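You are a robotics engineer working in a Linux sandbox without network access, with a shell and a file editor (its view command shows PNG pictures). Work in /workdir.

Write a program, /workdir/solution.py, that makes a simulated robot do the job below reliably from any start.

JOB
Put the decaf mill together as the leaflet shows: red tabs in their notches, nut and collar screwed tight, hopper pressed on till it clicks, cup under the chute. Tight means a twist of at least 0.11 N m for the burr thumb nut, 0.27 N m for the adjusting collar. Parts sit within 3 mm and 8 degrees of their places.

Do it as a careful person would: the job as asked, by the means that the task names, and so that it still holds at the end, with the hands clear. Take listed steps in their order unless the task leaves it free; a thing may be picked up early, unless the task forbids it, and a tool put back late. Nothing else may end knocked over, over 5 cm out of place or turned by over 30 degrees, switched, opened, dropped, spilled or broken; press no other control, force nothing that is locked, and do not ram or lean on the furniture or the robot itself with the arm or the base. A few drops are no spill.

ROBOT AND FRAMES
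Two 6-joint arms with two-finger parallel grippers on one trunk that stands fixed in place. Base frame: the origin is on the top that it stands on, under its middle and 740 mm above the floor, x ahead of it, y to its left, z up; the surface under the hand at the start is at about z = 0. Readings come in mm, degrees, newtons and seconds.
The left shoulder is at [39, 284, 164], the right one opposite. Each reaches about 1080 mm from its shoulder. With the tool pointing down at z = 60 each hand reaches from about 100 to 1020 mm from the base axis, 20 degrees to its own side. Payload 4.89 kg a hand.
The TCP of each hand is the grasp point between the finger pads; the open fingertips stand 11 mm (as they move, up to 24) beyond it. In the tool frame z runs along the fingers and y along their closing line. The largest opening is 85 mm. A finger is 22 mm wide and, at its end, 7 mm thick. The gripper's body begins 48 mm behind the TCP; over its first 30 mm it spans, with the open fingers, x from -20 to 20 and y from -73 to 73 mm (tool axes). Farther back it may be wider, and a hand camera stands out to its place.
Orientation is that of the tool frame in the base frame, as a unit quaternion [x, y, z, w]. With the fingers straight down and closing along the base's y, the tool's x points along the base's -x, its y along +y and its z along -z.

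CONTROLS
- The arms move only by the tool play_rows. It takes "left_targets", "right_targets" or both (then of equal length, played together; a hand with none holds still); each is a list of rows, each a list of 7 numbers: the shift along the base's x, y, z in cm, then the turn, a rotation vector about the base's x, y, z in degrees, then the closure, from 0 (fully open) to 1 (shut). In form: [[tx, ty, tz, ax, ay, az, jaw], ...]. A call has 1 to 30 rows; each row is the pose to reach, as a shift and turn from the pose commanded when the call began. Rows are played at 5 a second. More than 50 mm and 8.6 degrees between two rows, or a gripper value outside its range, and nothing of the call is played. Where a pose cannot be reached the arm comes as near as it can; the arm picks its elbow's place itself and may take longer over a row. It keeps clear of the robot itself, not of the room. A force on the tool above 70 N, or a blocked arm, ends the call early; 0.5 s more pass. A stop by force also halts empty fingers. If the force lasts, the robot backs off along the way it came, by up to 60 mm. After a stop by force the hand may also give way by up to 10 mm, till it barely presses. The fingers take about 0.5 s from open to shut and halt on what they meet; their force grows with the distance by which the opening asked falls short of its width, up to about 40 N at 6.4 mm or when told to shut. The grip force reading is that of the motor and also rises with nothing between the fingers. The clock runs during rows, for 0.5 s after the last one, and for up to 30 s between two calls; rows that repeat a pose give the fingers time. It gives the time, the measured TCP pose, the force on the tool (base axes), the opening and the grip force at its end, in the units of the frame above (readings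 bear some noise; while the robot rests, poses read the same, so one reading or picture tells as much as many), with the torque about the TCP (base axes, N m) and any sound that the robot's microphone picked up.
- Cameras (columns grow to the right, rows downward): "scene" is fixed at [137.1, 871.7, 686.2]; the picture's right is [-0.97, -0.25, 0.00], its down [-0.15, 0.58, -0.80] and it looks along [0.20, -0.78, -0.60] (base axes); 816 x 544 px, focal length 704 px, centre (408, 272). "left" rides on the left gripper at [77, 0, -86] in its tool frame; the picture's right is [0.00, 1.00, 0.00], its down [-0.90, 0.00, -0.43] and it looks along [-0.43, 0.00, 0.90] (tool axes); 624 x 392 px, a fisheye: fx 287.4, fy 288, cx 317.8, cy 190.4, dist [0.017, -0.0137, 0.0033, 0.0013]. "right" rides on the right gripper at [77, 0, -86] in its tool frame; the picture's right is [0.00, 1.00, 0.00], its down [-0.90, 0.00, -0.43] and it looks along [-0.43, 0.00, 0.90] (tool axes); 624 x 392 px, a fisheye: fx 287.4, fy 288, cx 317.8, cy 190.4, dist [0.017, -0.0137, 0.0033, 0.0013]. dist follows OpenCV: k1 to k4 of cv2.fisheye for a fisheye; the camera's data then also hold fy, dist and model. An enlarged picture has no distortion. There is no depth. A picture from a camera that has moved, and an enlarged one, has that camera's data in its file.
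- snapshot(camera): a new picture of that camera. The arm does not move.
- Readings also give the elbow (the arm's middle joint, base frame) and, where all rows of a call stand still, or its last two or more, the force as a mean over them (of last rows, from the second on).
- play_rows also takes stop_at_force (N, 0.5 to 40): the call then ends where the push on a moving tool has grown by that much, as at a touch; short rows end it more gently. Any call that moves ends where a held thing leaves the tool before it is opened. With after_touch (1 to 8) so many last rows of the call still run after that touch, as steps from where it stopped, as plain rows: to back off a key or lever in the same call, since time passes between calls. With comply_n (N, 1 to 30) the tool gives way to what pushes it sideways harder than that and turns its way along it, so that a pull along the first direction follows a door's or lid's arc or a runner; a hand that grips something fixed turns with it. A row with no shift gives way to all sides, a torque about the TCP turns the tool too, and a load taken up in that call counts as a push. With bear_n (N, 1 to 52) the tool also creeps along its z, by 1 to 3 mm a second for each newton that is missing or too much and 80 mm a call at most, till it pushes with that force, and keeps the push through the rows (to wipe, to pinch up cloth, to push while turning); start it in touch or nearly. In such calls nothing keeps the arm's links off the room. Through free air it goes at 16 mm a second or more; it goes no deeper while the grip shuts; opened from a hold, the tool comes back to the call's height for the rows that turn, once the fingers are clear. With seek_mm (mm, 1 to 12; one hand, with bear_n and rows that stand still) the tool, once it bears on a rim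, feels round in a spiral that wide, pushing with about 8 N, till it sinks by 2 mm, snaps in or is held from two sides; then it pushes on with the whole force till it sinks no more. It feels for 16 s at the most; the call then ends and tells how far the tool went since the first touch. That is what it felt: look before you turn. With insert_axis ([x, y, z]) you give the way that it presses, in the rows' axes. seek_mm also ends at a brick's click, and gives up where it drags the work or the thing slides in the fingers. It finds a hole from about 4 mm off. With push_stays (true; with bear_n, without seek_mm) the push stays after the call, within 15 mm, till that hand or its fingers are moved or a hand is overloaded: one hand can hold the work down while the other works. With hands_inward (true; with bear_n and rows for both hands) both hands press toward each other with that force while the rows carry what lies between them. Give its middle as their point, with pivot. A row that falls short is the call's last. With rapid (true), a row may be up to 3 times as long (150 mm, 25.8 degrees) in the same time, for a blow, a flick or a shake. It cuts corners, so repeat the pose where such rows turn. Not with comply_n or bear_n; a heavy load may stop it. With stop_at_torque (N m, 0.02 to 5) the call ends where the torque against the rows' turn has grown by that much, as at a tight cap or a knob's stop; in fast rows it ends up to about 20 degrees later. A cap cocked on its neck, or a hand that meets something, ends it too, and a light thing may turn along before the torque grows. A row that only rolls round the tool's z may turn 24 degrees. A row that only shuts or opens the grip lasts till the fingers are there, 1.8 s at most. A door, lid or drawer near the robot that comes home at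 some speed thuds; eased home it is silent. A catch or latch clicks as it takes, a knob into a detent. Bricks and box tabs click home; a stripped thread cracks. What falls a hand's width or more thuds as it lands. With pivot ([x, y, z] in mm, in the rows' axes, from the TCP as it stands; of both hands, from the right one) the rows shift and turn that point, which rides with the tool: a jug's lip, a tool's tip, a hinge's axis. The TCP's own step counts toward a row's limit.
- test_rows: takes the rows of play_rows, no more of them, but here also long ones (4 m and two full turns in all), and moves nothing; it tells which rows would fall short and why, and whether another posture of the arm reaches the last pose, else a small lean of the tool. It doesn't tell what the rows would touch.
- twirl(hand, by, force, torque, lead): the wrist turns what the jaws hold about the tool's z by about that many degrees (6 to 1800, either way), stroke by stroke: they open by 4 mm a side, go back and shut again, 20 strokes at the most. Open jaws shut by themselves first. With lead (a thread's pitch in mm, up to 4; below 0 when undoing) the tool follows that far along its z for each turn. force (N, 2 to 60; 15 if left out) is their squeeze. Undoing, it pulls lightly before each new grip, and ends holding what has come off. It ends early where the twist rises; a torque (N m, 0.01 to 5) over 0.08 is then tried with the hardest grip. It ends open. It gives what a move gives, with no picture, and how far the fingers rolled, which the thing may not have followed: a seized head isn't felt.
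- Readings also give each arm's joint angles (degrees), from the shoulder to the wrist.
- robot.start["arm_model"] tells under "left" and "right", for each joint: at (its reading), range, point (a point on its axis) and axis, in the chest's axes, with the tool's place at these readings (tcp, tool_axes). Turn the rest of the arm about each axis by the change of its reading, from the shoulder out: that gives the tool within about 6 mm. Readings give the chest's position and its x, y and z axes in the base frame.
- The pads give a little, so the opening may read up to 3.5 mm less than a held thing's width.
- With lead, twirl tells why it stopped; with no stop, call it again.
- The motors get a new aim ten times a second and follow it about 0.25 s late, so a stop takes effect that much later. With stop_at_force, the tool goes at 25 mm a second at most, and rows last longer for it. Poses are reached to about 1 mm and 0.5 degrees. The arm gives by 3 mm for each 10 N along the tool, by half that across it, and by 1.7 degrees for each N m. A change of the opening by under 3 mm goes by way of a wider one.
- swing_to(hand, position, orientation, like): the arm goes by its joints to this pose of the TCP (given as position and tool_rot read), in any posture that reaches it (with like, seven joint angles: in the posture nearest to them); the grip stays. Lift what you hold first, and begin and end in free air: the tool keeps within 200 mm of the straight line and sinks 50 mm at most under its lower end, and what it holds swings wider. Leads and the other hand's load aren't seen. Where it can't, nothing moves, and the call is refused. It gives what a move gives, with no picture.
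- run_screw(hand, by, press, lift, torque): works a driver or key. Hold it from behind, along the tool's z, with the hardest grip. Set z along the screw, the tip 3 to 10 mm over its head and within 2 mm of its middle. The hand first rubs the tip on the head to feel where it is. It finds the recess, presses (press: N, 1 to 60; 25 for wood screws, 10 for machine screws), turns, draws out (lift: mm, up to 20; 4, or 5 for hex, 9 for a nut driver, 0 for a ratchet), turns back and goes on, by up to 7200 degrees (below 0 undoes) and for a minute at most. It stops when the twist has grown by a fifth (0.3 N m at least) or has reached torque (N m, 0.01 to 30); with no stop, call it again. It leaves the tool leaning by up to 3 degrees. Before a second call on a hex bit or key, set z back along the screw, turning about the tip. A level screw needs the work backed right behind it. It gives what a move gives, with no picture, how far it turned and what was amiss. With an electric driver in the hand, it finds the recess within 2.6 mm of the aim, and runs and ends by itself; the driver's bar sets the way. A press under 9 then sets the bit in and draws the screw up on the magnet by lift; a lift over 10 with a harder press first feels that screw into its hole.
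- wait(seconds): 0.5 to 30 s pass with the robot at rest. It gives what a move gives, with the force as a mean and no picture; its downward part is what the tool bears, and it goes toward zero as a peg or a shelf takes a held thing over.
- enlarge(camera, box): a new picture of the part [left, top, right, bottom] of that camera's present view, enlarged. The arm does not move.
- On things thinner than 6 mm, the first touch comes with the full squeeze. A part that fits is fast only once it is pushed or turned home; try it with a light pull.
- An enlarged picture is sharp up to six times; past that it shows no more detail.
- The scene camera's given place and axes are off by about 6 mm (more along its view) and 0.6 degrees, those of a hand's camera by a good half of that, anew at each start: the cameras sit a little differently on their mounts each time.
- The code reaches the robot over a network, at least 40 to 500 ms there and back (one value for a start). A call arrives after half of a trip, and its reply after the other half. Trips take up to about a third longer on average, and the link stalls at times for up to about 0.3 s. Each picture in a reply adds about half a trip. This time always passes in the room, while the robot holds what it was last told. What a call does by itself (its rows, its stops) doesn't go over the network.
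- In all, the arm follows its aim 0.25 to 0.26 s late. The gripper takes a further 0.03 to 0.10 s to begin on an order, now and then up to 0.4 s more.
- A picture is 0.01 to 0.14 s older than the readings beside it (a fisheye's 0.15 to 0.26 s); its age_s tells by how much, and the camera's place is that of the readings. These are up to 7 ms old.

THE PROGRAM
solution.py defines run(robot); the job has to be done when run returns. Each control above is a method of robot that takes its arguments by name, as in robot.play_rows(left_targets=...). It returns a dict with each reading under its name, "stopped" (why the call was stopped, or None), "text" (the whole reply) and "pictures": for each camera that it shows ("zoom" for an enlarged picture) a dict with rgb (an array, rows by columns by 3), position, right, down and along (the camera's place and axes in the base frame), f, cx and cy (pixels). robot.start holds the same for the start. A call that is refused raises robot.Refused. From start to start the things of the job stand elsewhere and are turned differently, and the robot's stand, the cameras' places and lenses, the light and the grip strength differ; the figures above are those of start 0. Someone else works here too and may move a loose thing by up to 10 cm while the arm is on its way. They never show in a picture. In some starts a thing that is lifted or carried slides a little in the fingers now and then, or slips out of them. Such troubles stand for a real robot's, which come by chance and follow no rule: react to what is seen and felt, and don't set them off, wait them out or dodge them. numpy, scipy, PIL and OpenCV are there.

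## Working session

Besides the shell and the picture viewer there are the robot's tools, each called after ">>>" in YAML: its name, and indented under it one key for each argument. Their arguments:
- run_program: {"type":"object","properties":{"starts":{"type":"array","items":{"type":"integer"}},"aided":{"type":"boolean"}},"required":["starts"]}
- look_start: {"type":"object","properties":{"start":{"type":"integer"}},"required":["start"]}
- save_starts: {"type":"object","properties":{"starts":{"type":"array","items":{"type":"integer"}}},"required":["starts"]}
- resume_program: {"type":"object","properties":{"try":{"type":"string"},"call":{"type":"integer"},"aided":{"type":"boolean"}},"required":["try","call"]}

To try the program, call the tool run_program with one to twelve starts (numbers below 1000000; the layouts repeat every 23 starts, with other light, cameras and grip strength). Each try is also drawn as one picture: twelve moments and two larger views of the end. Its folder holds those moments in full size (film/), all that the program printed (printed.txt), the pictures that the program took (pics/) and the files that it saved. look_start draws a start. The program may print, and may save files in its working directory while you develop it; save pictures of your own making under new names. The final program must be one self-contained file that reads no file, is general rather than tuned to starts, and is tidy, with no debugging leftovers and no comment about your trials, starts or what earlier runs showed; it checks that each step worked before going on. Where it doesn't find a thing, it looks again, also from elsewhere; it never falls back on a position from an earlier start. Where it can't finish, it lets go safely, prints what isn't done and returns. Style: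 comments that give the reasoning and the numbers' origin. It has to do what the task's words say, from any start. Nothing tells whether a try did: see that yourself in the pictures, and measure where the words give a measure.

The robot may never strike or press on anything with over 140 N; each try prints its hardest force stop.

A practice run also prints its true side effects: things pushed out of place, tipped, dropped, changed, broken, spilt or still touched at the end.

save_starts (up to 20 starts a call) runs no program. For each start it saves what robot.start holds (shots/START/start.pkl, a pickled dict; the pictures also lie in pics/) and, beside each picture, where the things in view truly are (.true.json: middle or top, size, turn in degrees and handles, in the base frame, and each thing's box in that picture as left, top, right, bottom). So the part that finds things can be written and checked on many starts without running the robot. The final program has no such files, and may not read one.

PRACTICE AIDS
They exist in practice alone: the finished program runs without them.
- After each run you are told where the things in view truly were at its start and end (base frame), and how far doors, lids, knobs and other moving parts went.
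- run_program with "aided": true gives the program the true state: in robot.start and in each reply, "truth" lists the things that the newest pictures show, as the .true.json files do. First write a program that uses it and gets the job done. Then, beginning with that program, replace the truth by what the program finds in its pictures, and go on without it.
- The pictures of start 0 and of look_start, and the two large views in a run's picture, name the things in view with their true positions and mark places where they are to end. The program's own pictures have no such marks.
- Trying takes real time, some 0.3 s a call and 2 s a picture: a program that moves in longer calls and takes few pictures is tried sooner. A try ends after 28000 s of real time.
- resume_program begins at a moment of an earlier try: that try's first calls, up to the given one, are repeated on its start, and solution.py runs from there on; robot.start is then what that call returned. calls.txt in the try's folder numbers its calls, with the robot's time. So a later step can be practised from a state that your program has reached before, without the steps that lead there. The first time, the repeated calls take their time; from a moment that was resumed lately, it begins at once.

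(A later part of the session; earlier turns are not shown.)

```bash
cd /workdir; cat src/7_job.py
```

```text
# ---------------------------------------------------------------------------------------------
# The job. Each part is looked at, taken, brought over the mill, set in, driven home, let go of
# and looked at again. Whatever goes wrong on the way raises Trouble, and the step starts afresh.
# ---------------------------------------------------------------------------------------------

# Height of the foot where the thread takes, its pitch, and the twist to end with: a third or
# more above what the task calls tight (0.11 and 0.27 N m). Both threads are right-handed.
THREADS = {"nut": (164, 1.25, 0.17), "collar": (133, 2.0, 0.36)}
TRIES = 8  # for each part; one that lies upside down takes three
LEAN_OVER, LEAN_UNDER = 58, 36  # how far the hand can lean at the table, its camera over or under it


class Grasp:
    """A hand that closes on a part to `width`; `local` is the tool's pose in the part's frame."""

    def __init__(self, hand, local, width, merit):
        self.hand, self.local, self.width, self.merit = hand, local, width, merit
        self.opening = min(width + 12, 85)

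    def on(self, part, slabs):
        """The tool's pose, and by how much it had to be drawn back to clear the ground."""
        tool = part @ self.local
        tips = np.vstack([tool([(x, side * (gap / 2 + y), tip_reach(gap)) for x in (-11, 0, 11) for y in (-1, 9)
                                for side in (-1, 1)]) for gap in (self.width, self.opening)])
        backs = np.arange(0, 30, 0.5)
        clear = np.min([slab.distance(tips - backs[:, None, None] * tool.axis).min(axis=1) for slab in slabs], axis=0)
        back = backs[np.argmax(clear >= 1.4)]
        return tool.shifted(-back * tool.axis), back


class Job:
    def __init__(self, robot):
        self.rig = Rig(robot)
        self.scene = Scene(self.rig)
        self.failed = []  # hand and tool pose of grasps that led to trouble
        self.hand, self.grasp = None, None  # the hand at work, and its latest grasp
        self.unsure = False  # after any trouble, things may no longer be where they were seen
        self.handled = False  # whether the part in question has been touched yet
        self.lost_at_mill = False  # and whether it was over the mill when that went wrong

    def run(self):
        for name, part in PARTS.items():
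            if not self.persist(name):
                break  # the parts after it would cover its place
            print(f"{part.title}: in place")
            for _ in range(3):
                if "hopper" in self.scene.fitted and not self.rig.latched:
                    with contextlib.suppress(Trouble):
                        self.click_again()
        for hand in HANDS:
            with contextlib.suppress(Trouble):
                self.rig.withdraw(hand)
        missing = [part.title for name, part in PARTS.items() if name not in self.scene.fitted]
        if "hopper" in self.scene.fitted and not self.rig.latched:
            missing.append("the hopper's click")
        print("Not done: " + ", ".join(missing) if missing else "The mill is put together.")

    def persist(self, name):
        """Work at a part till it is in place; gives whether it is."""
        self.failed, self.handled, self.lost_at_mill = [], False, False
        for _ in range(TRIES):
            try:
                if self.mount(name):
                    return True
            except Trouble as trouble:
                print(f"{PARTS[name].title}: {trouble}")
                self.unsure = True
                self.recover()
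        return False

    def mount(self, name):
        """Gives True when the part is in place, False if it has only been turned over so far."""
        scene = self.scene
        if self.unsure or name not in scene.at:
            scene.seek(name, self.handled, self.lost_at_mill)
            self.unsure = False
        lay = self.take(name)
        if angle(lay.axis, Z) > STANDING:
            self.lift()
            self.set_down()
            return False
        if name == "cup":
            self.lift()
            self.serve()
        else:
            if not (self.begun(name, lay) and self.goes_in(name)):
                self.lift()
                self.set_in(name)
            self.drive_home(name)
        self.let_go()
        # The clear hopper hardly shows on the mill, but its click says that it is in its place.
        if not (name == "hopper" or scene.inspect(self.hand, name) or scene.inspect(other(self.hand), name)):
            raise Trouble("it is not seen to sit in its place")
        scene.fitted.append(name)
        scene.note_mill(scene.mill)
        return True

    def begun(self, name, pose):
        """Whether a part is on its way into its place, so that it must not be pulled at."""
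        off = pose.p - self.scene.place_of(name).p
        return norm(off[:2]) < 3 and angle(pose.axis, Z) < 6 and pose.p[2] < PARTS[name].entry - 1.5

    def recover(self):
        """Empty the hand, without dropping what it holds, and bring it up into free air."""
        rig, hand = self.rig, self.hand
        if hand is None:
            return
        self.lost_at_mill = self.handled and norm((rig.tool(hand).p - self.scene.mill.p)[:2]) < 130
        for attempt in range(4):
            with contextlib.suppress(Trouble):
                rig.call("wait", seconds=1.0)  # for what has fallen to come to rest
                if rig.held[hand] and rig.gap(hand) > self.grasp.width - 5 and attempt < 3:
                    name, pose = rig.held[hand][0], rig.tool(hand) @ rig.held[hand][1]
                    if attempt == 2:  # no free spot can be reached: down, till it rests on something
                        rig.line(hand, rig.tool(hand).shifted(-Z * pose.p[2]), 4, stop_at_force=3)
                    elif not self.begun(name, pose):
                        self.lift()
                        return self.set_down()
                return self.let_go()

    # --- taking a part

    def ways_to_grip(self, name, hand):
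        part, pose, grasps = PARTS[name], self.scene.at[name], []
        if angle(pose.axis, Z) > STANDING:
            # It is turned over about the closing line, so the tool leans away from where the top is to go.
            width, needed = 2 * part.shape.radius, self.turning_over(name, pose.axis)
            ways = range(0, 360, 20) if pose.axis[2] < -0.97 else [heading(pose.axis)]
            for way, lean, side in itertools.product(ways, (0, 15, 27, 36, 46, 56), (0, 180)):
                R = turn(way * Z) @ turn(lean * Y) @ upright(side)
                tool = Pose(pose(part.waist) - R[:, 2] * (tip_reach(width) - min(part.shape.radius / 3, 8)), R)
                turned = min(lean + (LEAN_OVER if side else LEAN_UNDER), needed)
                grasps.append(Grasp(hand, pose.inverse() @ tool, width, (turned - needed) / 2 - abs(lean - needed / 2) / 10))
            return grasps
        # Next to the mill the hand must lean away from it, and with the cup away from the chute.
        # Next to a board's edge it helps to grip with one side of the pads.
        styles = [(0, 0), (0, 5), (0, -5), (14, 6), (-14, -6), (28, 6), (-28, -6), (42, 6), (-42, -6)]
        for lean, aside in [(lean, 0) for lean in (18, 30, 45, 60, -30, -45, -60)] if name == "cup" else styles:
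            R = DOWN @ turn(-lean * Y)
            crossing = (part.tips + (11 - abs(aside)) * abs(np.sin(np.radians(lean))) * (name != "cup")) * Z
            grip = Pose(crossing - R @ (aside, 0, tip_reach(part.width)), R)
            merit = -abs(lean) / 5 - abs(aside) / 2
            if name == "cup":
                grip = grip.shifted(10 * (Z + grip.axis))
                merit += self.cup_route(hand, grip)[0]
            # The ring is best held with a tab toward the camera, which can then check its turn.
            grasps += [Grasp(hand, turned @ grip, part.width, merit + 5 * abs(turned.R[1, 0]) * (name == "ring"))
                       for turned in spun(range(0, 360, 15))]
        return grasps

    @staticmethod
    def turning_over(name, axis):
        """How far a fallen part is turned in one go: it falls the last 15 degrees by itself. One
        that is upside down is laid on its side first, unless it is too flat to lie there."""
        shape = PARTS[name].shape
        return min(angle(axis, Z) - 15, 80 if shape.height > 1.15 * shape.radius else 112)

    def approach(self, name, tool):
        """Poses on the way to a grasp: over it, where the last picture is taken, and at it."""
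        pose, shape = self.scene.at[name], PARTS[name].shape
        rims = pose(np.vstack([circle(radius, z, 12) for radius, z in shape.rims]))
        clear = tip_reach(0) + 4 - np.min((rims - tool.p) @ tool.axis)
        poses = [tool.shifted(-back * tool.axis) for back in (clear + 16, clear, clear / 2, 0)]
        return [poses[0].shifted(Z * rise) for rise in (70, 35)] + poses

    def choose_grasp(self, name, preferred=None):
        """The grasp that best combines its own merit with room, depth and a wrist in mid range."""
        rig, part, pose, slabs = self.rig, PARTS[name], self.scene.at[name], self.scene.slabs()
        grasps = [grasp for hand in HANDS for grasp in self.ways_to_grip(name, hand)]
        for grasp in grasps:
            grasp.merit += 2 * np.tanh(pose.p[1] * MIRROR[grasp.hand][1] / 100) + 5 * (grasp.hand == preferred) - sum(
                8 * np.exp(-norm(turn_of(pose.R @ grasp.local.R @ R.T)) / 40) for hand, R in self.failed if hand == grasp.hand)
        best, chosen = -np.inf, None
        for grasp in sorted(grasps, key=lambda grasp: -grasp.merit):
            if grasp.merit <= best:
                break
            tool, back = grasp.on(pose, slabs)
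            merit = grasp.merit - 25 * back / (part.shape.height - part.tips)
            if merit > best and back < 0.6 * (part.shape.height - part.tips):
                room = rig.rate(grasp.hand, self.approach(name, tool) + [tool.shifted(45 * Z), tool.shifted(90 * Z)],
                                carried=hand_balls(grasp.opening), partner=False, floor=-15,
                                ignore=(name, "stack") if pose.p[2] > 100 else (name,)).min()
                merit += min(room - 10, 0) - abs(joints_for(grasp.hand, tool)[5]) / 60 if room > 1 else -np.inf
                best, chosen = (merit, grasp) if merit > best else (best, chosen)
        if chosen is None:
            raise Trouble("no hand can get at it")
        return chosen

    def take(self, name):
        """Close a hand on the part, where it lies; gives its pose."""
        rig, scene, pictures, hand = self.rig, self.scene, {}, None
        for attempt in range(9):
            grasp = self.choose_grasp(name, hand)
            self.hand = hand = grasp.hand
            if hand not in pictures:  # a hand goes only by what its own camera has seen
                pictures[hand] = scene.examine(hand, name)
                continue
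            self.grasp, way = grasp, self.approach(name, grasp.on(scene.at[name], scene.slabs())[0])
            self.failed.append((hand, way[0].R))
            rig.travel(hand, way[0], way)
            rig.grip(hand, grasp.opening)
            # The hand may come down 2 mm off, so it wants that much room from the guard, if it is to be had.
            if rig.allows(hand, way + [way[-1].shifted(off) for off in circle(2 * (attempt < 5), 0, 4)]):
                break
        else:
            raise Trouble("the arm cannot get down to it")
        rig.glide(hand, way[2], stop_at_force=6)
        scene.confirm(hand, name, pictures[hand])
        pose = scene.at[name]
        tool = grasp.on(pose, scene.slabs())[0]
        over = self.approach(name, tool)[3]
        rig.glide(hand, over, 8)
        rig.settle(hand, over)
        self.handled = True
        if rig.line(hand, tool, 4, stop_at_force=5):
            if norm(rig.tool(hand).p - tool.p) > 3.5:
                raise Trouble("the fingers met something on the way down")
            tool = rig.tool(hand).shifted(-1.2 * tool.axis)  # they touch the ground
        rig.settle(hand, tool)
        rig.grip(hand, 0)
        if abs(rig.gap(hand) - grasp.width) > 3.5:
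            raise Trouble(f"the fingers closed to {rig.gap(hand):.0f} mm, not {grasp.width:.0f}")
        # The pads centre the part between them and set it square.
        held = rig.tool(hand).inverse() @ pose
        held = held.turned(swing(held.axis, held.axis * [1, 0, 1]), held(PARTS[name].middle))
        rig.held[hand] = name, Pose(held.p * [1, 0, 1], held.R)
        scene.forget(name)
        return pose

    def lift(self):
        """Raise the held part straight up, clear of the table's things, or of the mill if it is over that."""
        rig, hand = self.rig, self.hand
        tool = rig.tool(hand)
        foot = (tool @ rig.held[hand][1]).p
        local = self.scene.mill.inverse()(foot)
        if foot[2] > 100 and norm(local[:2]) < 80:
            rig.glide(hand, tool.shifted(Z * max(self.scene.top() + 22 - foot[2], 1)), 8, stop_at_force=12)
        elif foot[2] < 70 and norm(local[:2] - (HOLDER, 0)) < 24:  # from under the chute
            rig.glide(hand, tool.shifted(Z * (PARTS["cup"].seat + RIDGE + 3 - foot[2])), 4)
            rig.glide(hand, rig.tool(hand).shifted(self.scene.mill.R[:, 0] * (HOLDER + 30 - local[0])), 8)
        else:
            rig.glide(hand, tool.shifted(12 * Z), 6)
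        rig.rise(hand)

    def look_in_hand(self):
        """See how the part sits in the fingers: as it was gripped, unless another pose, slid or
        swung between the pads, fits clearly better."""
        rig, hand = self.rig, self.hand
        name, held = rig.held[hand]
        part = PARTS[name]
        picture = rig.photo(hand, (rig.tool(hand) @ held)(part.middle), part.shape.span + 10)
        tool = picture.tool
        found = fit([picture], part.shape, tool @ held, [2, 2, 2, 1.5, 1.5, 0.01], (1.5, 1, 0.6))
        pads = Z * (tip_reach(rig.gap(hand)) - 6)
        stances = [tool @ held.turned(turn(swung * Y), pads) for swung in range(-30, 31, 3)]
        slides = np.array([(x, 0, z) for x in np.arange(-8, 8.1, 0.8) for z in np.arange(-6, 12.1, 1.5)]) @ tool.R.T
        for _, pose in best_places([picture], part.shape, stances, slides, 0.7, 3, 2):
            slid = fit([picture], part.shape, pose, [2, 2, 2, 2, 2, 0.01], (1.5, 1, 0.6))
            found = slid if slid.support > found.support + 0.08 else found
        if found.support < 0.8 * part.shape.clear:
            raise Trouble("it is not seen in the fingers")
        seen = tool.inverse() @ (name == "ring" and with_tabs_seen([picture], found.pose) or found.pose)
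        # One picture places it to a millimetre, and so did its grasp: where they agree, take the mean.
        agree = norm(seen.p - held.p) < 2.5 and norm(turn_of(seen.R @ held.R.T)) < 2
        rig.held[hand] = name, held.toward(seen, 0.5) if agree else seen

    @staticmethod
    def way_out(tool):
        return [tool.shifted(rise * Z - 25 * tool.axis) for rise in (0, 35, 70)]

    def let_go(self):
        """Open a little and draw the fingers back into free air."""
        rig, hand = self.rig, self.hand
        held, rig.held[hand] = rig.held[hand], None
        rig.grip(hand, min(max(rig.gap(hand), self.grasp.width if self.grasp else 0) + 8, 85))
        tool = rig.tool(hand)
        if tool.p[2] < rig.floor:
            rig.glide(hand, self.way_out(tool)[0], 8)
        elif self.scene.mill and norm((tool.p - self.scene.mill.p)[:2]) < 80:
            top = max(self.scene.top(), (tool @ held[1]).p[2] + PARTS[held[0]].shape.height if held else 0)
            rig.glide(hand, tool.shifted(Z * max(top + 45 - tool.p[2], 1)), 8)
        rig.rise(hand)

    def free_spot(self, tool, size):
        """A roomy, level spot nearby for a part of this size. `tool` is the tool's pose when the
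        part rests on the origin; gives its pose at the spot."""
        rig, scene, hand = self.rig, self.scene, self.hand
        spots, rim = scene.on_ground(grid((330, 0, 0), (210, 350), 35)), circle(size + 18, 0, 12)
        spots = spots[[np.ptp(scene.on_ground(spot + rim)[:, 2]) == 0 and spot[2] < 10 for spot in spots]]
        space = np.min([block.distance(spots + 5 * Z) for block in MAST + FEET + sum(rig.room.values(), [])], axis=0)
        merit = np.minimum(space, 130) - np.linalg.norm(spots - rig.tool(hand).p, axis=1) / 10
        ranked = [spots[k] for k in np.argsort(-merit) if space[k] > size + 15]
        for enough in (14, 4):
            for spot in ranked:
                options = [Pose(spot) @ turned @ tool for turned in spun(range(0, 360, 30))]
                room = np.min([rig.rate(hand, [option.shifted(rise * Z) for option in options], partner=False, floor=-20,
                                        carried=hand_balls(rig.gap(hand) + 8)) for rise in (0, 50, 110)], axis=0)
                if room.max() > enough:
                    options = list(itertools.compress(options, room > enough))
                    return options[np.argmin(rig.effort(hand, options))]
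        raise Trouble("there is no free spot to put it down")

    def set_down(self):
        """Put the held part on a free spot of the table, turned toward upright as far as the
        hand can lean."""
        rig, scene, hand = self.rig, self.scene, self.hand
        name, held = rig.held[hand]
        part, tool = PARTS[name], rig.tool(hand)
        level = swing(tool.R[:, 1], tool.R[:, 1] * [1, 1, 0]) @ tool.R
        axis = level @ held.axis
        most = self.turning_over(name, axis) if angle(axis, Z) > STANDING else angle(axis, Z)
        ways = [turn(sign * share * level[:, 1]) @ level for share in np.linspace(0, most, 12) for sign in (-1, 1)]
        R = min((R for R in ways if angle(R[:, 2], -Z) < 1 + (LEAN_OVER if R[2, 0] > 0 else LEAN_UNDER) or R is ways[0]),
                key=lambda R: angle(R @ held.axis, Z) + angle(R[:, 2], -Z) / 20)
        goal = self.free_spot(Pose(part.shape.resting(R @ held.axis).p - R @ held.p, R), part.shape.span)
        rig.travel(hand, goal.shifted(16 * Z), [goal])
        rig.line(hand, goal.shifted(-8 * Z), 2, stop_at_force=3)
        pose = rig.tool(hand) @ held
        self.let_go()
        settled = Z if angle(pose.axis, Z) < 75 else unit(pose.axis * [1, 1, 0])
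        scene.note(name, part.shape.resting(settled).shifted(scene.on_ground(pose(part.middle)[None])[0]))

    # --- at the mill

    def foot(self):
        """Where the held part's foot is, in the mill's frame."""
        return (self.scene.mill.inverse() @ self.rig.tool(self.hand) @ self.rig.held[self.hand][1]).p

    def tool_for(self, foot, spin):
        """The tool pose that holds the part upright, with its foot at this place of the mill's frame."""
        return self.scene.mill @ Pose(foot, turn(spin * Z)) @ self.rig.held[self.hand][1].inverse()

    def set_in(self, name):
        """Lower the part into its place till it rests there, or on the start of its thread."""
        rig, scene, hand, part = self.rig, self.scene, self.hand, PARTS[name]
        height = scene.top() + 24
        for _ in range(3):
            # From 55 mm aside the camera looks past the part, nearly straight down on the seat.
            spins = np.array([0, 180]) if name == "ring" else np.arange(0, 360, 15)
            overs = [self.tool_for(height * Z, spin) for spin in spins]
            views = [over.shifted(15 * Z - 55 * unit(over.R[:, 0] * [1, 1, 0])) for over in overs]
            room = np.min([rig.rate(hand, tools, partner=False, ignore=("stack",)) for tools in
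                           (overs, views, [self.tool_for(part.entry * Z, spin) for spin in spins])], axis=0)
            if room.max() < 3:
                raise Trouble("it cannot be brought over the mill as it is held")
            # With the wrist near the middle of its range, it can turn both ways.
            best = np.argmax([min(clear, 16) - abs(joints_for(hand, over)[5]) / 30 if clear >= 3 else -99
                              for clear, over in zip(room, overs)])
            spin = spins[best]
            rig.travel(hand, views[best], [turned for way in (-90, 0, 90) for turned in [self.tool_for(part.seat * Z, spin + way)]])
            scene.look_at_mill(hand)
            rig.glide(hand, self.tool_for(height * Z, spin), 15)
            self.look_in_hand()
            if self.lower(name, spin):
                return
            self.lift()
        raise Trouble("it does not go into its place")

    def press(self, force, rows=8, **options):
        """Bear straight down; gives how far the part sank."""
        before = self.foot()[2]
        self.rig.bear(self.hand, force, [self.rig.tool(self.hand)] * rows, **options)
        return before - self.foot()[2]

    def holds(self):
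        """Whether the part withstands a light pull: 5 mm up would take some 15 N."""
        return bool(self.rig.line(self.hand, self.rig.tool(self.hand).shifted(5 * Z), 1, stop_at_force=4))

    def goes_in(self, name):
        """Bear down lightly till the part sinks no more; is it then where it should be?"""
        part = PARTS[name]
        goal = THREADS[name][0] if name in THREADS else part.seat + 3 * (name == "hopper")
        while self.press(7, int(np.clip(8 + self.foot()[2] - goal, 8, 30))) > 1 and self.foot()[2] > goal + 1:
            pass
        # A part that has missed its fit stands 4 mm too high at least; a threaded one only 2 to 3.
        return part.seat - 3.5 < self.foot()[2] < goal + 2.3 and (name not in THREADS or self.holds())

    def lower(self, name, spin):
        rig, hand, part = self.rig, self.hand, PARTS[name]
        if self.foot()[2] > 172 and part.entry < 160:  # a wide part first passes over the shaft
            rig.glide(hand, self.tool_for(171 * Z, spin), 8, stop_at_force=8)
        rig.line(hand, self.tool_for((part.entry + 4) * Z, spin), 5, stop_at_force=8)
        if self.foot()[2] > part.entry + 7:
            return False
        rig.settle(hand, self.tool_for((part.entry + 4) * Z, spin))
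        if name == "lid":  # at 3 mm a second, as a knock on its rim unlatches the hopper
            rig.line(hand, self.tool_for((part.seat - 1) * Z, spin), 0.6, stop_at_force=2)
        if self.goes_in(name):
            return True
        self.press(9, seek_mm=3)
        for way in (5, -10, 15, -20) if name == "ring" else ():  # its tabs may rest beside their notches
            if self.foot()[2] > part.seat + 2.3:
                tool, foot = rig.tool(hand), self.scene.mill(self.foot())
                rig.bear(hand, 5, [tool.turned(turn(degrees * Z), foot) for degrees in np.linspace(0, way, abs(way))])
        return self.goes_in(name)

    def drive_home(self, name):
        if name in THREADS:
            self.screw(name)
        for force in (12, 18, 24) if name in ("hopper", "lid") else ():
            if not self.rig.latched:
                self.press(force)
        if name == "hopper" and not self.rig.latched:
            raise Trouble("it does not click home")

    def click_again(self):
        """A push from aside can unlatch the hopper. Press it home with the fingertips: on its rim
        or, shut, on the knob of its lid."""
        rig, scene = self.rig, self.scene
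        opening = 0 if "lid" in scene.fitted else 68
        place = scene.mill.p + Z * (scene.top() + tip_reach(opening) + 12)
        hand, tool = max(((hand, Pose(place, upright(yaw))) for hand in HANDS for yaw in range(0, 360, 30)), key=lambda pair:
                         min(rig.rate(pair[0], [pair[1]], partner=False, ignore=("stack",))[0], 25) + (pair[0] == self.hand))
        rig.travel(hand, tool.shifted(30 * Z), [tool])
        rig.grip(hand, opening)
        rig.glide(hand, tool, 8, stop_at_force=5)
        rig.settle(hand, tool)
        rig.bear(hand, 13, [rig.tool(hand)] * 14)
        rig.glide(hand, tool.shifted(30 * Z), 8)

    def screw(self, name):
        rig, hand, part = self.rig, self.hand, PARTS[name]
        start, pitch, torque = THREADS[name]
        tool = rig.tool(hand)
        # The wrist turns about its own axis, which must be the thread's; else grip the part anew.
        true = Pose([*self.scene.mill.p[:2], self.foot()[2] + part.tips + tip_reach(part.width)],
                    swing(tool.axis, -Z) @ tool.R)
        if norm(true.p - tool.p) > 1.8 or angle(tool.axis, -Z) > 2:
            rig.grip(hand, part.width + 10)
            rig.glide(hand, true, 3)
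            rig.settle(hand, true)
        for _ in range(int((start - part.seat) / pitch / 2) + 3):
            stopped = rig.call("twirl", hand=hand, by=720, force=25, torque=torque, lead=pitch)
            rig.jaw[hand] = 1 - rig.gap(hand) / 85
            if "rose to the torque" in (stopped or ""):
                return
        raise Trouble("it does not come tight")

    # --- the cup

    def cup_route(self, hand, grip):
        """The best way to bring the cup under the chute, with the tool at `grip` in the cup's frame:
        its merit, the cup's spin, and the places in the mill's frame that its foot passes.

        It comes down beside the chute and goes in 3 mm over the holder's ridge, which is 5 mm under
        the chute's lip."""
        home, routes, tools = np.array([HOLDER, 0, PARTS["cup"].seat]), [], []
        over = home + (RIDGE + 3) * Z
        for aside, entry in itertools.product(range(-60, 61, 15), ((112, 0), (104, 30), (104, -30), (82, 46), (82, -46))):
            spin, way = aside - heading(-grip.axis), np.array([(*entry, 120), (*entry, 70), (*entry, over[2]), over, home])
            routes.append((-(abs(aside) + abs(entry[1])) / 40, spin, way))
            tools += [self.scene.mill @ Pose(foot, turn(spin * Z)) @ grip for foot in way]
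            tools += self.way_out(tools[-1])
        room = self.rig.rate(hand, tools, carried=hand_balls(PARTS["cup"].width + 8), partner=False, floor=0,
                             ignore=("cup",)).reshape(len(routes), -1).min(axis=1)
        return max(((merit + min(clear, 8) if clear > 1 else -np.inf, spin, way)
                    for (merit, spin, way), clear in zip(routes, room)), key=lambda route: route[0])

    def serve(self):
        rig, scene, hand = self.rig, self.scene, self.hand
        scene.look_at_holder(hand)
        self.look_in_hand()
        merit, spin, way = self.cup_route(hand, rig.held[hand][1].inverse())
        if merit == -np.inf:
            raise Trouble("it cannot be brought under the chute as it is held")
        rig.travel(hand, self.tool_for(way[0], spin), [self.tool_for(foot, spin) for foot in way])
        self.look_in_hand()
        for foot in way[1:4]:
            rig.glide(hand, self.tool_for(foot, spin), 5, stop_at_force=6)
        rig.settle(hand, self.tool_for(way[3], spin))
        rig.line(hand, self.tool_for(way[4] - 4 * Z, spin), 1.5, stop_at_force=3)
        if self.foot()[2] > way[4][2] + 0.7 * RIDGE:  # it stands on the ridge
            self.press(8, seek_mm=4)


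def run(robot):
    Job(robot).run()
```

```bash
cd /workdir; cat src/1_basics.py src/2a_shape.py src/2b_parts.py
```

```text
import contextlib
import itertools
import re

import cv2
import numpy as np
from scipy.spatial.transform import Rotation

HANDS = ("left", "right")
X, Y, Z = np.eye(3)
DOWN = np.diag([-1.0, 1.0, -1.0])  # fingers down, closing along y, camera on the robot's side


class Trouble(Exception):
    """A step did not work out. The message says what was seen or felt."""


class NoWay(Trouble):
    """No clear path was found; nothing has moved."""


def other(hand):
    return HANDS[hand == "left"]


def norm(v):
    return float(np.linalg.norm(v))


def unit(v):
    return np.asarray(v, float) / (np.linalg.norm(v, axis=-1, keepdims=True) + 1e-12)


def turn(vector):
    """Rotation matrix of a rotation vector in degrees."""
    return cv2.Rodrigues(np.radians(np.asarray(vector, float)))[0]


def turn_of(matrix):
    """Rotation vector, in degrees, of a rotation matrix."""
    return Rotation.from_matrix(matrix).as_rotvec(degrees=True)


def swing(a, b):
    """The shortest rotation that takes direction a to direction b."""
    a, b = unit(a), unit(b)
    axis = np.cross(a, b)
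    if norm(axis) < 1e-9:
        return np.eye(3) if a @ b > 0 else turn(180 * unit(np.cross(a, [0.3, 0.5, 0.8])))
    return turn(unit(axis) * np.degrees(np.arctan2(norm(axis), a @ b)))


def angle(a, b):
    return float(np.degrees(np.arccos(np.clip(unit(a) @ unit(b), -1, 1))))


def wrap(degrees, period=360):
    return (degrees + period / 2) % period - period / 2


def heading(v):
    return float(np.degrees(np.arctan2(v[1], v[0])))


def circle(radius, z, count, start=0.0):
    a = np.linspace(0, 2 * np.pi, count, endpoint=False) + start
    return np.column_stack([radius * np.cos(a), radius * np.sin(a), np.full(count, z)])


class Pose:
    """A rigid placement: `a @ b` chains two, `a(points)` maps points."""

    def __init__(self, p=(0, 0, 0), R=None):
        self.p = np.array(p, float)
        self.R = np.eye(3) if R is None else np.array(R, float)

    def __matmul__(self, inner):
        return Pose(self(inner.p), self.R @ inner.R)

    def __call__(self, points):
        return np.asarray(points, float) @ self.R.T + self.p

    def inverse(self):
        return Pose(-self.p @ self.R, self.R.T)

    def shifted(self, by):
        return Pose(self.p + by, self.R)

    def turned(self, rotation, about):
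        return Pose(about + rotation @ (self.p - about), rotation @ self.R)

    def toward(self, goal, share):
        return Pose(self.p + share * (goal.p - self.p), turn(share * turn_of(goal.R @ self.R.T)) @ self.R)

    @property
    def axis(self):
        return self.R[:, 2]


# ---------------------------------------------------------------------------------------------
# Shapes. All sizes are in mm, measured on enlarged pictures of the parts; z = 0 is the foot.
# ---------------------------------------------------------------------------------------------

class Shape:
    """Turned sections, plus straight edges and boxes, with the edges that they show to an eye.

    sections: outlines of (radius, z) corners, which hide what lies behind them
    rims:     circles (radius, z) that show as edges
    walls:    (radius, z, radius, z) of cylinders and cones whose outline shows
    lines:    straight edges, as two points;  boxes: (low corner, high corner), which hide too"""

    GRID = 0.25

    def __init__(self, sections=(), rims=(), walls=(), lines=(), boxes=()):
        self.sections, self.rims, self.walls = list(sections), list(rims), list(walls)
        self.lines, self.boxes = list(lines), [np.array(b, float) for b in boxes]
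        self.corners = np.array([c for s in self.sections for c in s] + self.rims or [(0, 0)], float)
        self.radius, self.height = self.corners.max(axis=0)
        # The least share of its edges that a true match shows; clear plastic has faint ones.
        self.clear = 0.35 if self.sections or self.lines else 0.17
        solid = np.zeros((int(self.height / self.GRID) + 6, int(self.radius / self.GRID) + 4), np.uint8)
        for section in self.sections:
            cv2.fillPoly(solid, [np.round(np.array(section) / self.GRID + [0, 2]).astype(np.int32)], 1)
        self.solid = cv2.erode(solid, np.ones((5, 5), np.uint8)) > 0  # so that no edge hides itself
        points, tangents, numbers = [], [], []
        for number, (radius, z) in enumerate(self.rims):
            points.append(circle(radius, z, int(24 + 2 * radius), start=number))
            tangents.append(np.cross(Z, points[-1]) / radius)
            numbers += [number] * len(points[-1])
        for number, ends in enumerate(self.lines, len(self.rims)):
            points.append(self._along(*np.array(ends, float)))
            tangents.append(np.tile(unit(np.subtract(ends[1], ends[0])), (len(points[-1]), 1)))
            numbers += [number] * len(points[-1])
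        self.fixed = np.vstack(points), np.vstack(tangents), np.array(numbers, int)
        self.span = np.linalg.norm(self.fixed[0] - Z * self.height / 2, axis=1).max()

    @staticmethod
    def _along(a, b):
        count = int(np.clip(norm(b - a) / 2, 3, 24))
        return a + (b - a) * (np.arange(count)[:, None] + 0.5) / count

    def hides(self, points, eye):
        """Which points (in the shape's frame) lie behind the shape."""
        hidden = hidden_by(self.boxes, points, eye)
        if self.sections and len(points):
            rays = unit(eye - points)
            # March along each ray through the ball that holds the sections.
            low = min(z for section in self.sections for _, z in section)
            middle, size = Z * (low + self.height) / 2, np.hypot(self.radius, (self.height - low) / 2)
            nearest = np.sum((middle - points) * rays, axis=1)
            way = np.maximum(nearest - size, 0.4)[:, None] + np.arange(0, 2 * size, 0.9)
            x, y, z = (points[:, k, None] + way * rays[:, k, None] for k in range(3))
            rows = np.clip(z / self.GRID + 2.5, 0, self.solid.shape[0] - 1).astype(int)
            columns = np.minimum(np.hypot(x, y) / self.GRID + 0.5, self.solid.shape[1] - 1).astype(int)
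            hidden |= self.solid[rows, columns].any(axis=1)
        return hidden

    def edges(self, eye, most=9999):
        """Points, tangents and edge numbers of all that an eye (in the shape's frame) sees."""
        points, tangents, numbers = ([part] for part in self.fixed)
        out, bearing = np.hypot(eye[0], eye[1]) + 1e-6, np.arctan2(eye[1], eye[0])
        for number, (r0, z0, r1, z1) in enumerate(self.walls, len(self.rims) + len(self.lines)):
            # A cone's outline is where the ray from the eye touches it.
            cosine = (r0 + (r1 - r0) / (z1 - z0) * (eye[2] - z0)) / out
            for a in bearing + np.arccos(cosine) * np.array([-1, 1]) if abs(cosine) < 0.95 else ():
                radial = np.array([np.cos(a), np.sin(a), 0])
                ends = r0 * radial + z0 * Z, r1 * radial + z1 * Z
                points.append(self._along(*ends))
                tangents.append(np.tile(unit(ends[1] - ends[0]), (len(points[-1]), 1)))
                numbers.append(np.full(len(points[-1]), number))
        total = sum(map(len, numbers))
        some = np.linspace(0, total - 1, min(total, most)).astype(int)
        points, tangents, numbers = np.vstack(points)[some], np.vstack(tangents)[some], np.concatenate(numbers)[some]
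        endways = np.abs(np.sum(unit(eye - points) * tangents, axis=1)) > 0.97
        keep = ~self.hides(points, eye) & ~endways
        return points[keep], tangents[keep], numbers[keep]

    def resting(self, axis):
        """Its pose when it lies on z = 0 with its axis this way and its middle over the origin."""
        radii, heights = self.corners.T
        lowest = np.min(heights * axis[2] - radii * np.hypot(axis[0], axis[1]))
        return Pose([*(-axis[:2] * self.height / 2), -lowest], swing(Z, axis))


def tip_reach(gap):
    """How far the fingertips stand beyond the TCP at an opening (found by touching the table)."""
    return float(np.interp(gap, [0, 17, 34, 51, 68.7, 85], [24.0, 24.1, 22.8, 20.5, 16.5, 10.8]))


def finger_boxes(gap):
    """The pads, their backs, the links and the palm, in the tool frame, a little too large."""
    tip, inner = tip_reach(gap), gap / 2
    boxes = [((-20, -40, -80), (20, 40, -46))]
    for side in (-1, 1):
        for half, y0, y1, z0, z1 in ((11.5, inner - 0.3, inner + 8, tip - 39, tip + 0.7),
                                     (9, inner, inner + 14, tip - 45, tip - 5),
                                     (20, min(inner, inner / 2 + 7), inner + 32, -48, tip - 36),
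                                     (20, min(inner, 14), inner + 32, -60, -48)):
            boxes.append(((-half, min(side * y0, side * y1), z0), (half, max(side * y0, side * y1), z1)))
    return np.array(boxes, float)



def tube(inner, outer, z0, z1):
    return [(inner, z0), (outer, z0), (outer, z1), (inner, z1)]


class Part:
    """shape:  as it stands on the table, the way up that it is fitted
    skin:   a circle (radius, z) within it, where its colour is read
    colour: its lightness and warmth against the table's (see `tone`), and their spreads
    grip:   height of the fingertips above its foot, and the opening that it then reads
    entry:  height of its foot above the table where it meets the close fit that guides it
    seat:   height of its foot above the table once it is on the mill"""

    def __init__(self, title, shape, skin, colour, grip, entry, seat):
        self.title, self.shape, self.entry, self.seat = title, shape, entry, seat
        self.skin = circle(*skin, count=10)
        self.tone, self.tone_spread = np.reshape(colour, (2, 2))
        self.tips, self.width = grip
        self.middle = Z * shape.height / 2
        outline = shape.rims + [end for wall in shape.walls for end in (wall[:2], wall[2:])]
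        self.waist = Z * np.mean([z for radius, z in outline if radius > shape.radius - 1.2])  # where it is widest


PARTS = {  # in the leaflet's order
    "sweeper": Part("grounds sweeper", Shape(
        [tube(4.3, 21.5, 0, 2.6), tube(4.3, 8, 0, 13.7)],
        [(21.6, 0.8), (21.6, 2.3), (8, 13.5), (4.35, 13.7), (5.5, 0)], [(8, 6, 8, 13.5)]),
        skin=(14, 1.5), colour=(0, -0.13, 0.25, 0.06), grip=(7.5, 15.7), entry=167, seat=125),
    "cone": Part("cone burr", Shape(
        [[(4.3, 0), (15, 0), (14, 9.5), (8.7, 18), (4.3, 18)]],
        [(15.1, 0.3), (8.7, 18), (4.35, 18), (4.35, 0)], [(15.1, 0, 14, 9.5), (14, 9.5, 8.7, 18)]),
        skin=(9, 7), colour=(-0.6, -0.18, 0.3, 0.09), grip=(3, 28), entry=167, seat=139),
    "nut": Part("burr thumb nut", Shape(
        [[(4.2, 0), (9.4, 0), (9.4, 11), (8, 13.2), (4, 14.4), (0, 14.6), (0, 11), (4.2, 11)]],
        [(9.4, 0.1), (9.1, 10.9), (7.9, 13.2), (4.3, 0)], [(9.4, 0, 9.4, 11)]),
        skin=(5, 7), colour=(-0.25, 0.55, 0.4, 0.15), grip=(3.5, 18.4), entry=167, seat=157),
    "ring": Part("ring burr", Shape(
        [tube(17, 22.4, 0, 35.6), tube(17, 27.4, 5.6, 10.7)],
        [(22.3, 35.2), (16.9, 35.6), (27.4, 10.6), (27.4, 5.8), (22.3, 0.4), (16.9, 0)], [(22.4, 11, 22.4, 35)]),
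        skin=(20, 20), colour=(-0.96, -0.15, 0.3, 0.1), grip=(18, 43.6), entry=136, seat=131),
    "collar": Part("adjusting collar", Shape(
        [tube(28.3, 29.9, 0, 17.6), tube(23, 29.9, 13.7, 17.6)],
        [(29.9, 17.4), (23, 17.5), (29.9, 0.3), (23, 13.7), (28.3, 0)], [(29.9, 0, 29.9, 17.4)]),
        skin=(27, 16), colour=(-0.05, -0.15, 0.45, 0.09), grip=(6, 59.4), entry=153, seat=129),
    "seal": Part("hopper seal", Shape(
        [tube(22.7, 27.5, 1, 8), tube(23.6, 26.6, 0, 9)],
        [(27.6, 7.8), (27.6, 0.8), (26.8, 9), (23.6, 9.1), (22.9, 1)], [(27.6, 1, 27.6, 8)]),
        skin=(24.6, 5), colour=(-0.5, 0.82, 0.35, 0.22), grip=(2.5, 53.5), entry=167, seat=147),
    "hopper": Part("small hopper", Shape(  # clear plastic: it hides nothing
        [], [(39.9, 71.7), (37.1, 71.6), (39.9, 37.8), (37.1, 37.8), (23.1, 13.7), (25.8, 0), (23.1, 0.3)],
        [(39.9, 38, 39.9, 72), (25.8, 14, 39.9, 38), (25.8, 0, 25.8, 14)]),
        skin=(31, 27), colour=(-0.55, 0.1, 0.2, 0.1), grip=(50, 79.5), entry=167, seat=156),
    "lid": Part("small hopper lid", Shape(
        [tube(0, 36, 0, 7), tube(0, 41, 6.7, 9.2), tube(0, 11, 7, 26.5)],
        [(41.1, 9.1), (41.1, 7.4), (11, 25.6), (36, 0.5)], [(11, 9.5, 11, 25.6)]),
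        skin=(25, 7), colour=(-0.9, -0.19, 0.35, 0.07), grip=(13, 22.4), entry=228, seat=221),
    "cup": Part("grounds cup", Shape(
        [tube(25.6, 27, 0, 55), tube(0, 27, 0, 1.6)],
        [(26.9, 55), (25.9, 55), (27.1, 1.6), (25.6, 1.6), (25.7, 0)], [(27.1, 1.5, 27.1, 55)]),
        skin=(26, 30), colour=(-0.42, -0.11, 0.28, 0.12), grip=(30, 53.2), entry=20, seat=14),
}
TAB = (27.5, 3.0, 17)  # the ring's two red tabs, on its y axis: radius, height, width in degrees

# The mill's frame: origin on the table under the shaft, x toward the chute, notches on the y axis.
PLATE, BODY = ((-60, -54.3, 0), (128, 54.3, 14)), ((-55, -50, 0), (45, 50, 125))
CHUTE = ((40, -13, 83), (77, 13, 121))
OUTLINE = Shape(  # the edges of plate and chute; those of the body are rounded
    lines=[((x, -48, z), (x, 48, z)) for x in (-60, 128) for z in (1, 13.2)]
    + [((x, s * 54.3, z), (x + 86, s * 54.3, z)) for x in (-54, 36) for s in (-1, 1) for z in (1, 13.2)]
    + [((46, s * 12.7, 119), (75.5, s * 12.7, 98)) for s in (-1, 1)] + [((75.5, -12, 98), (75.5, 12, 98))],
    boxes=[np.add(box, [[0.5, 0.5, 0], [-0.5, -0.5, -1]]) for box in (PLATE, BODY)])
HOLDER = 82.0  # from the shaft to the middle of the cup's place, within a half-round ridge
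RIDGE = 6  # its height; it leaves the cup 1.6 mm of play
# The plate's edges round the cup's place, seen from there.
APRON = Shape(lines=[((46, -48, z), (46, 48, z)) for z in (-13, -0.8)]
              + [((-36, s * 54.3, z), (40, s * 54.3, z)) for s in (-1, 1) for z in (-13, -0.8)],
              boxes=[((-140, -53.8, -13.5), (45.5, 53.8, -1))] + [np.subtract(box, (HOLDER, 0, 14)) for box in (BODY, CHUTE)])


def mill_shape(fitted=(), outline=False):
    """The burr seat and shaft with the parts now on them; with `outline` also plate and chute."""
    sections = [tube(23, 28, 124.8, 136.1), [(0, 125), (4, 125), (4, 165.8), (2.8, 167), (0, 167)]]
    rims, walls = [(23, 136.1), (27.95, 136.1), (2.85, 167), (28, 124.8)], [(4, 135, 4, 155)]
    lines = [((x, s * 23.2, 136.1), (x, s * 27.2, 136.1)) for x in (-5, 5) for s in (-1, 1)]
    for part in (PARTS[name] for name in fitted if name != "cup"):
        sections += [np.add(section, (0, part.seat)) for section in part.shape.sections]
        rims += [(radius, z + part.seat) for radius, z in part.shape.rims]
        walls += [np.add(wall, (0, part.seat, 0, part.seat)) for wall in part.shape.walls]
    return Shape(sections, rims, walls, lines + OUTLINE.lines * outline, OUTLINE.boxes)


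# The boards that most parts lie on, and the leaflet: an easel whose face, with its printed grid,
# leans back at 59 degrees from the middle of its lower edge.
BOARD_BOX = ((-125, -105, 0), (125, 105, 8))
BOARD = Shape(lines=[((s * 125, -100, 7), (s * 125, 100, 7)) for s in (-1, 1)]
              + [((-120, s * 105, 7), (120, s * 105, 7)) for s in (-1, 1)])
FACE, FACE_BOX = Pose(R=turn(-59 * Y)), ((0, -212, -165), (308, 212, 3))
LEAFLET = Shape(lines=[FACE([(up, -202, 0), (up, 202, 0)]) for up in (0, 8, 95, 183, 271)]
                + [FACE([(8, y, 0), (271, y, 0)]) for y in (-210, -202, -101, 0, 101, 202, 210)])
```

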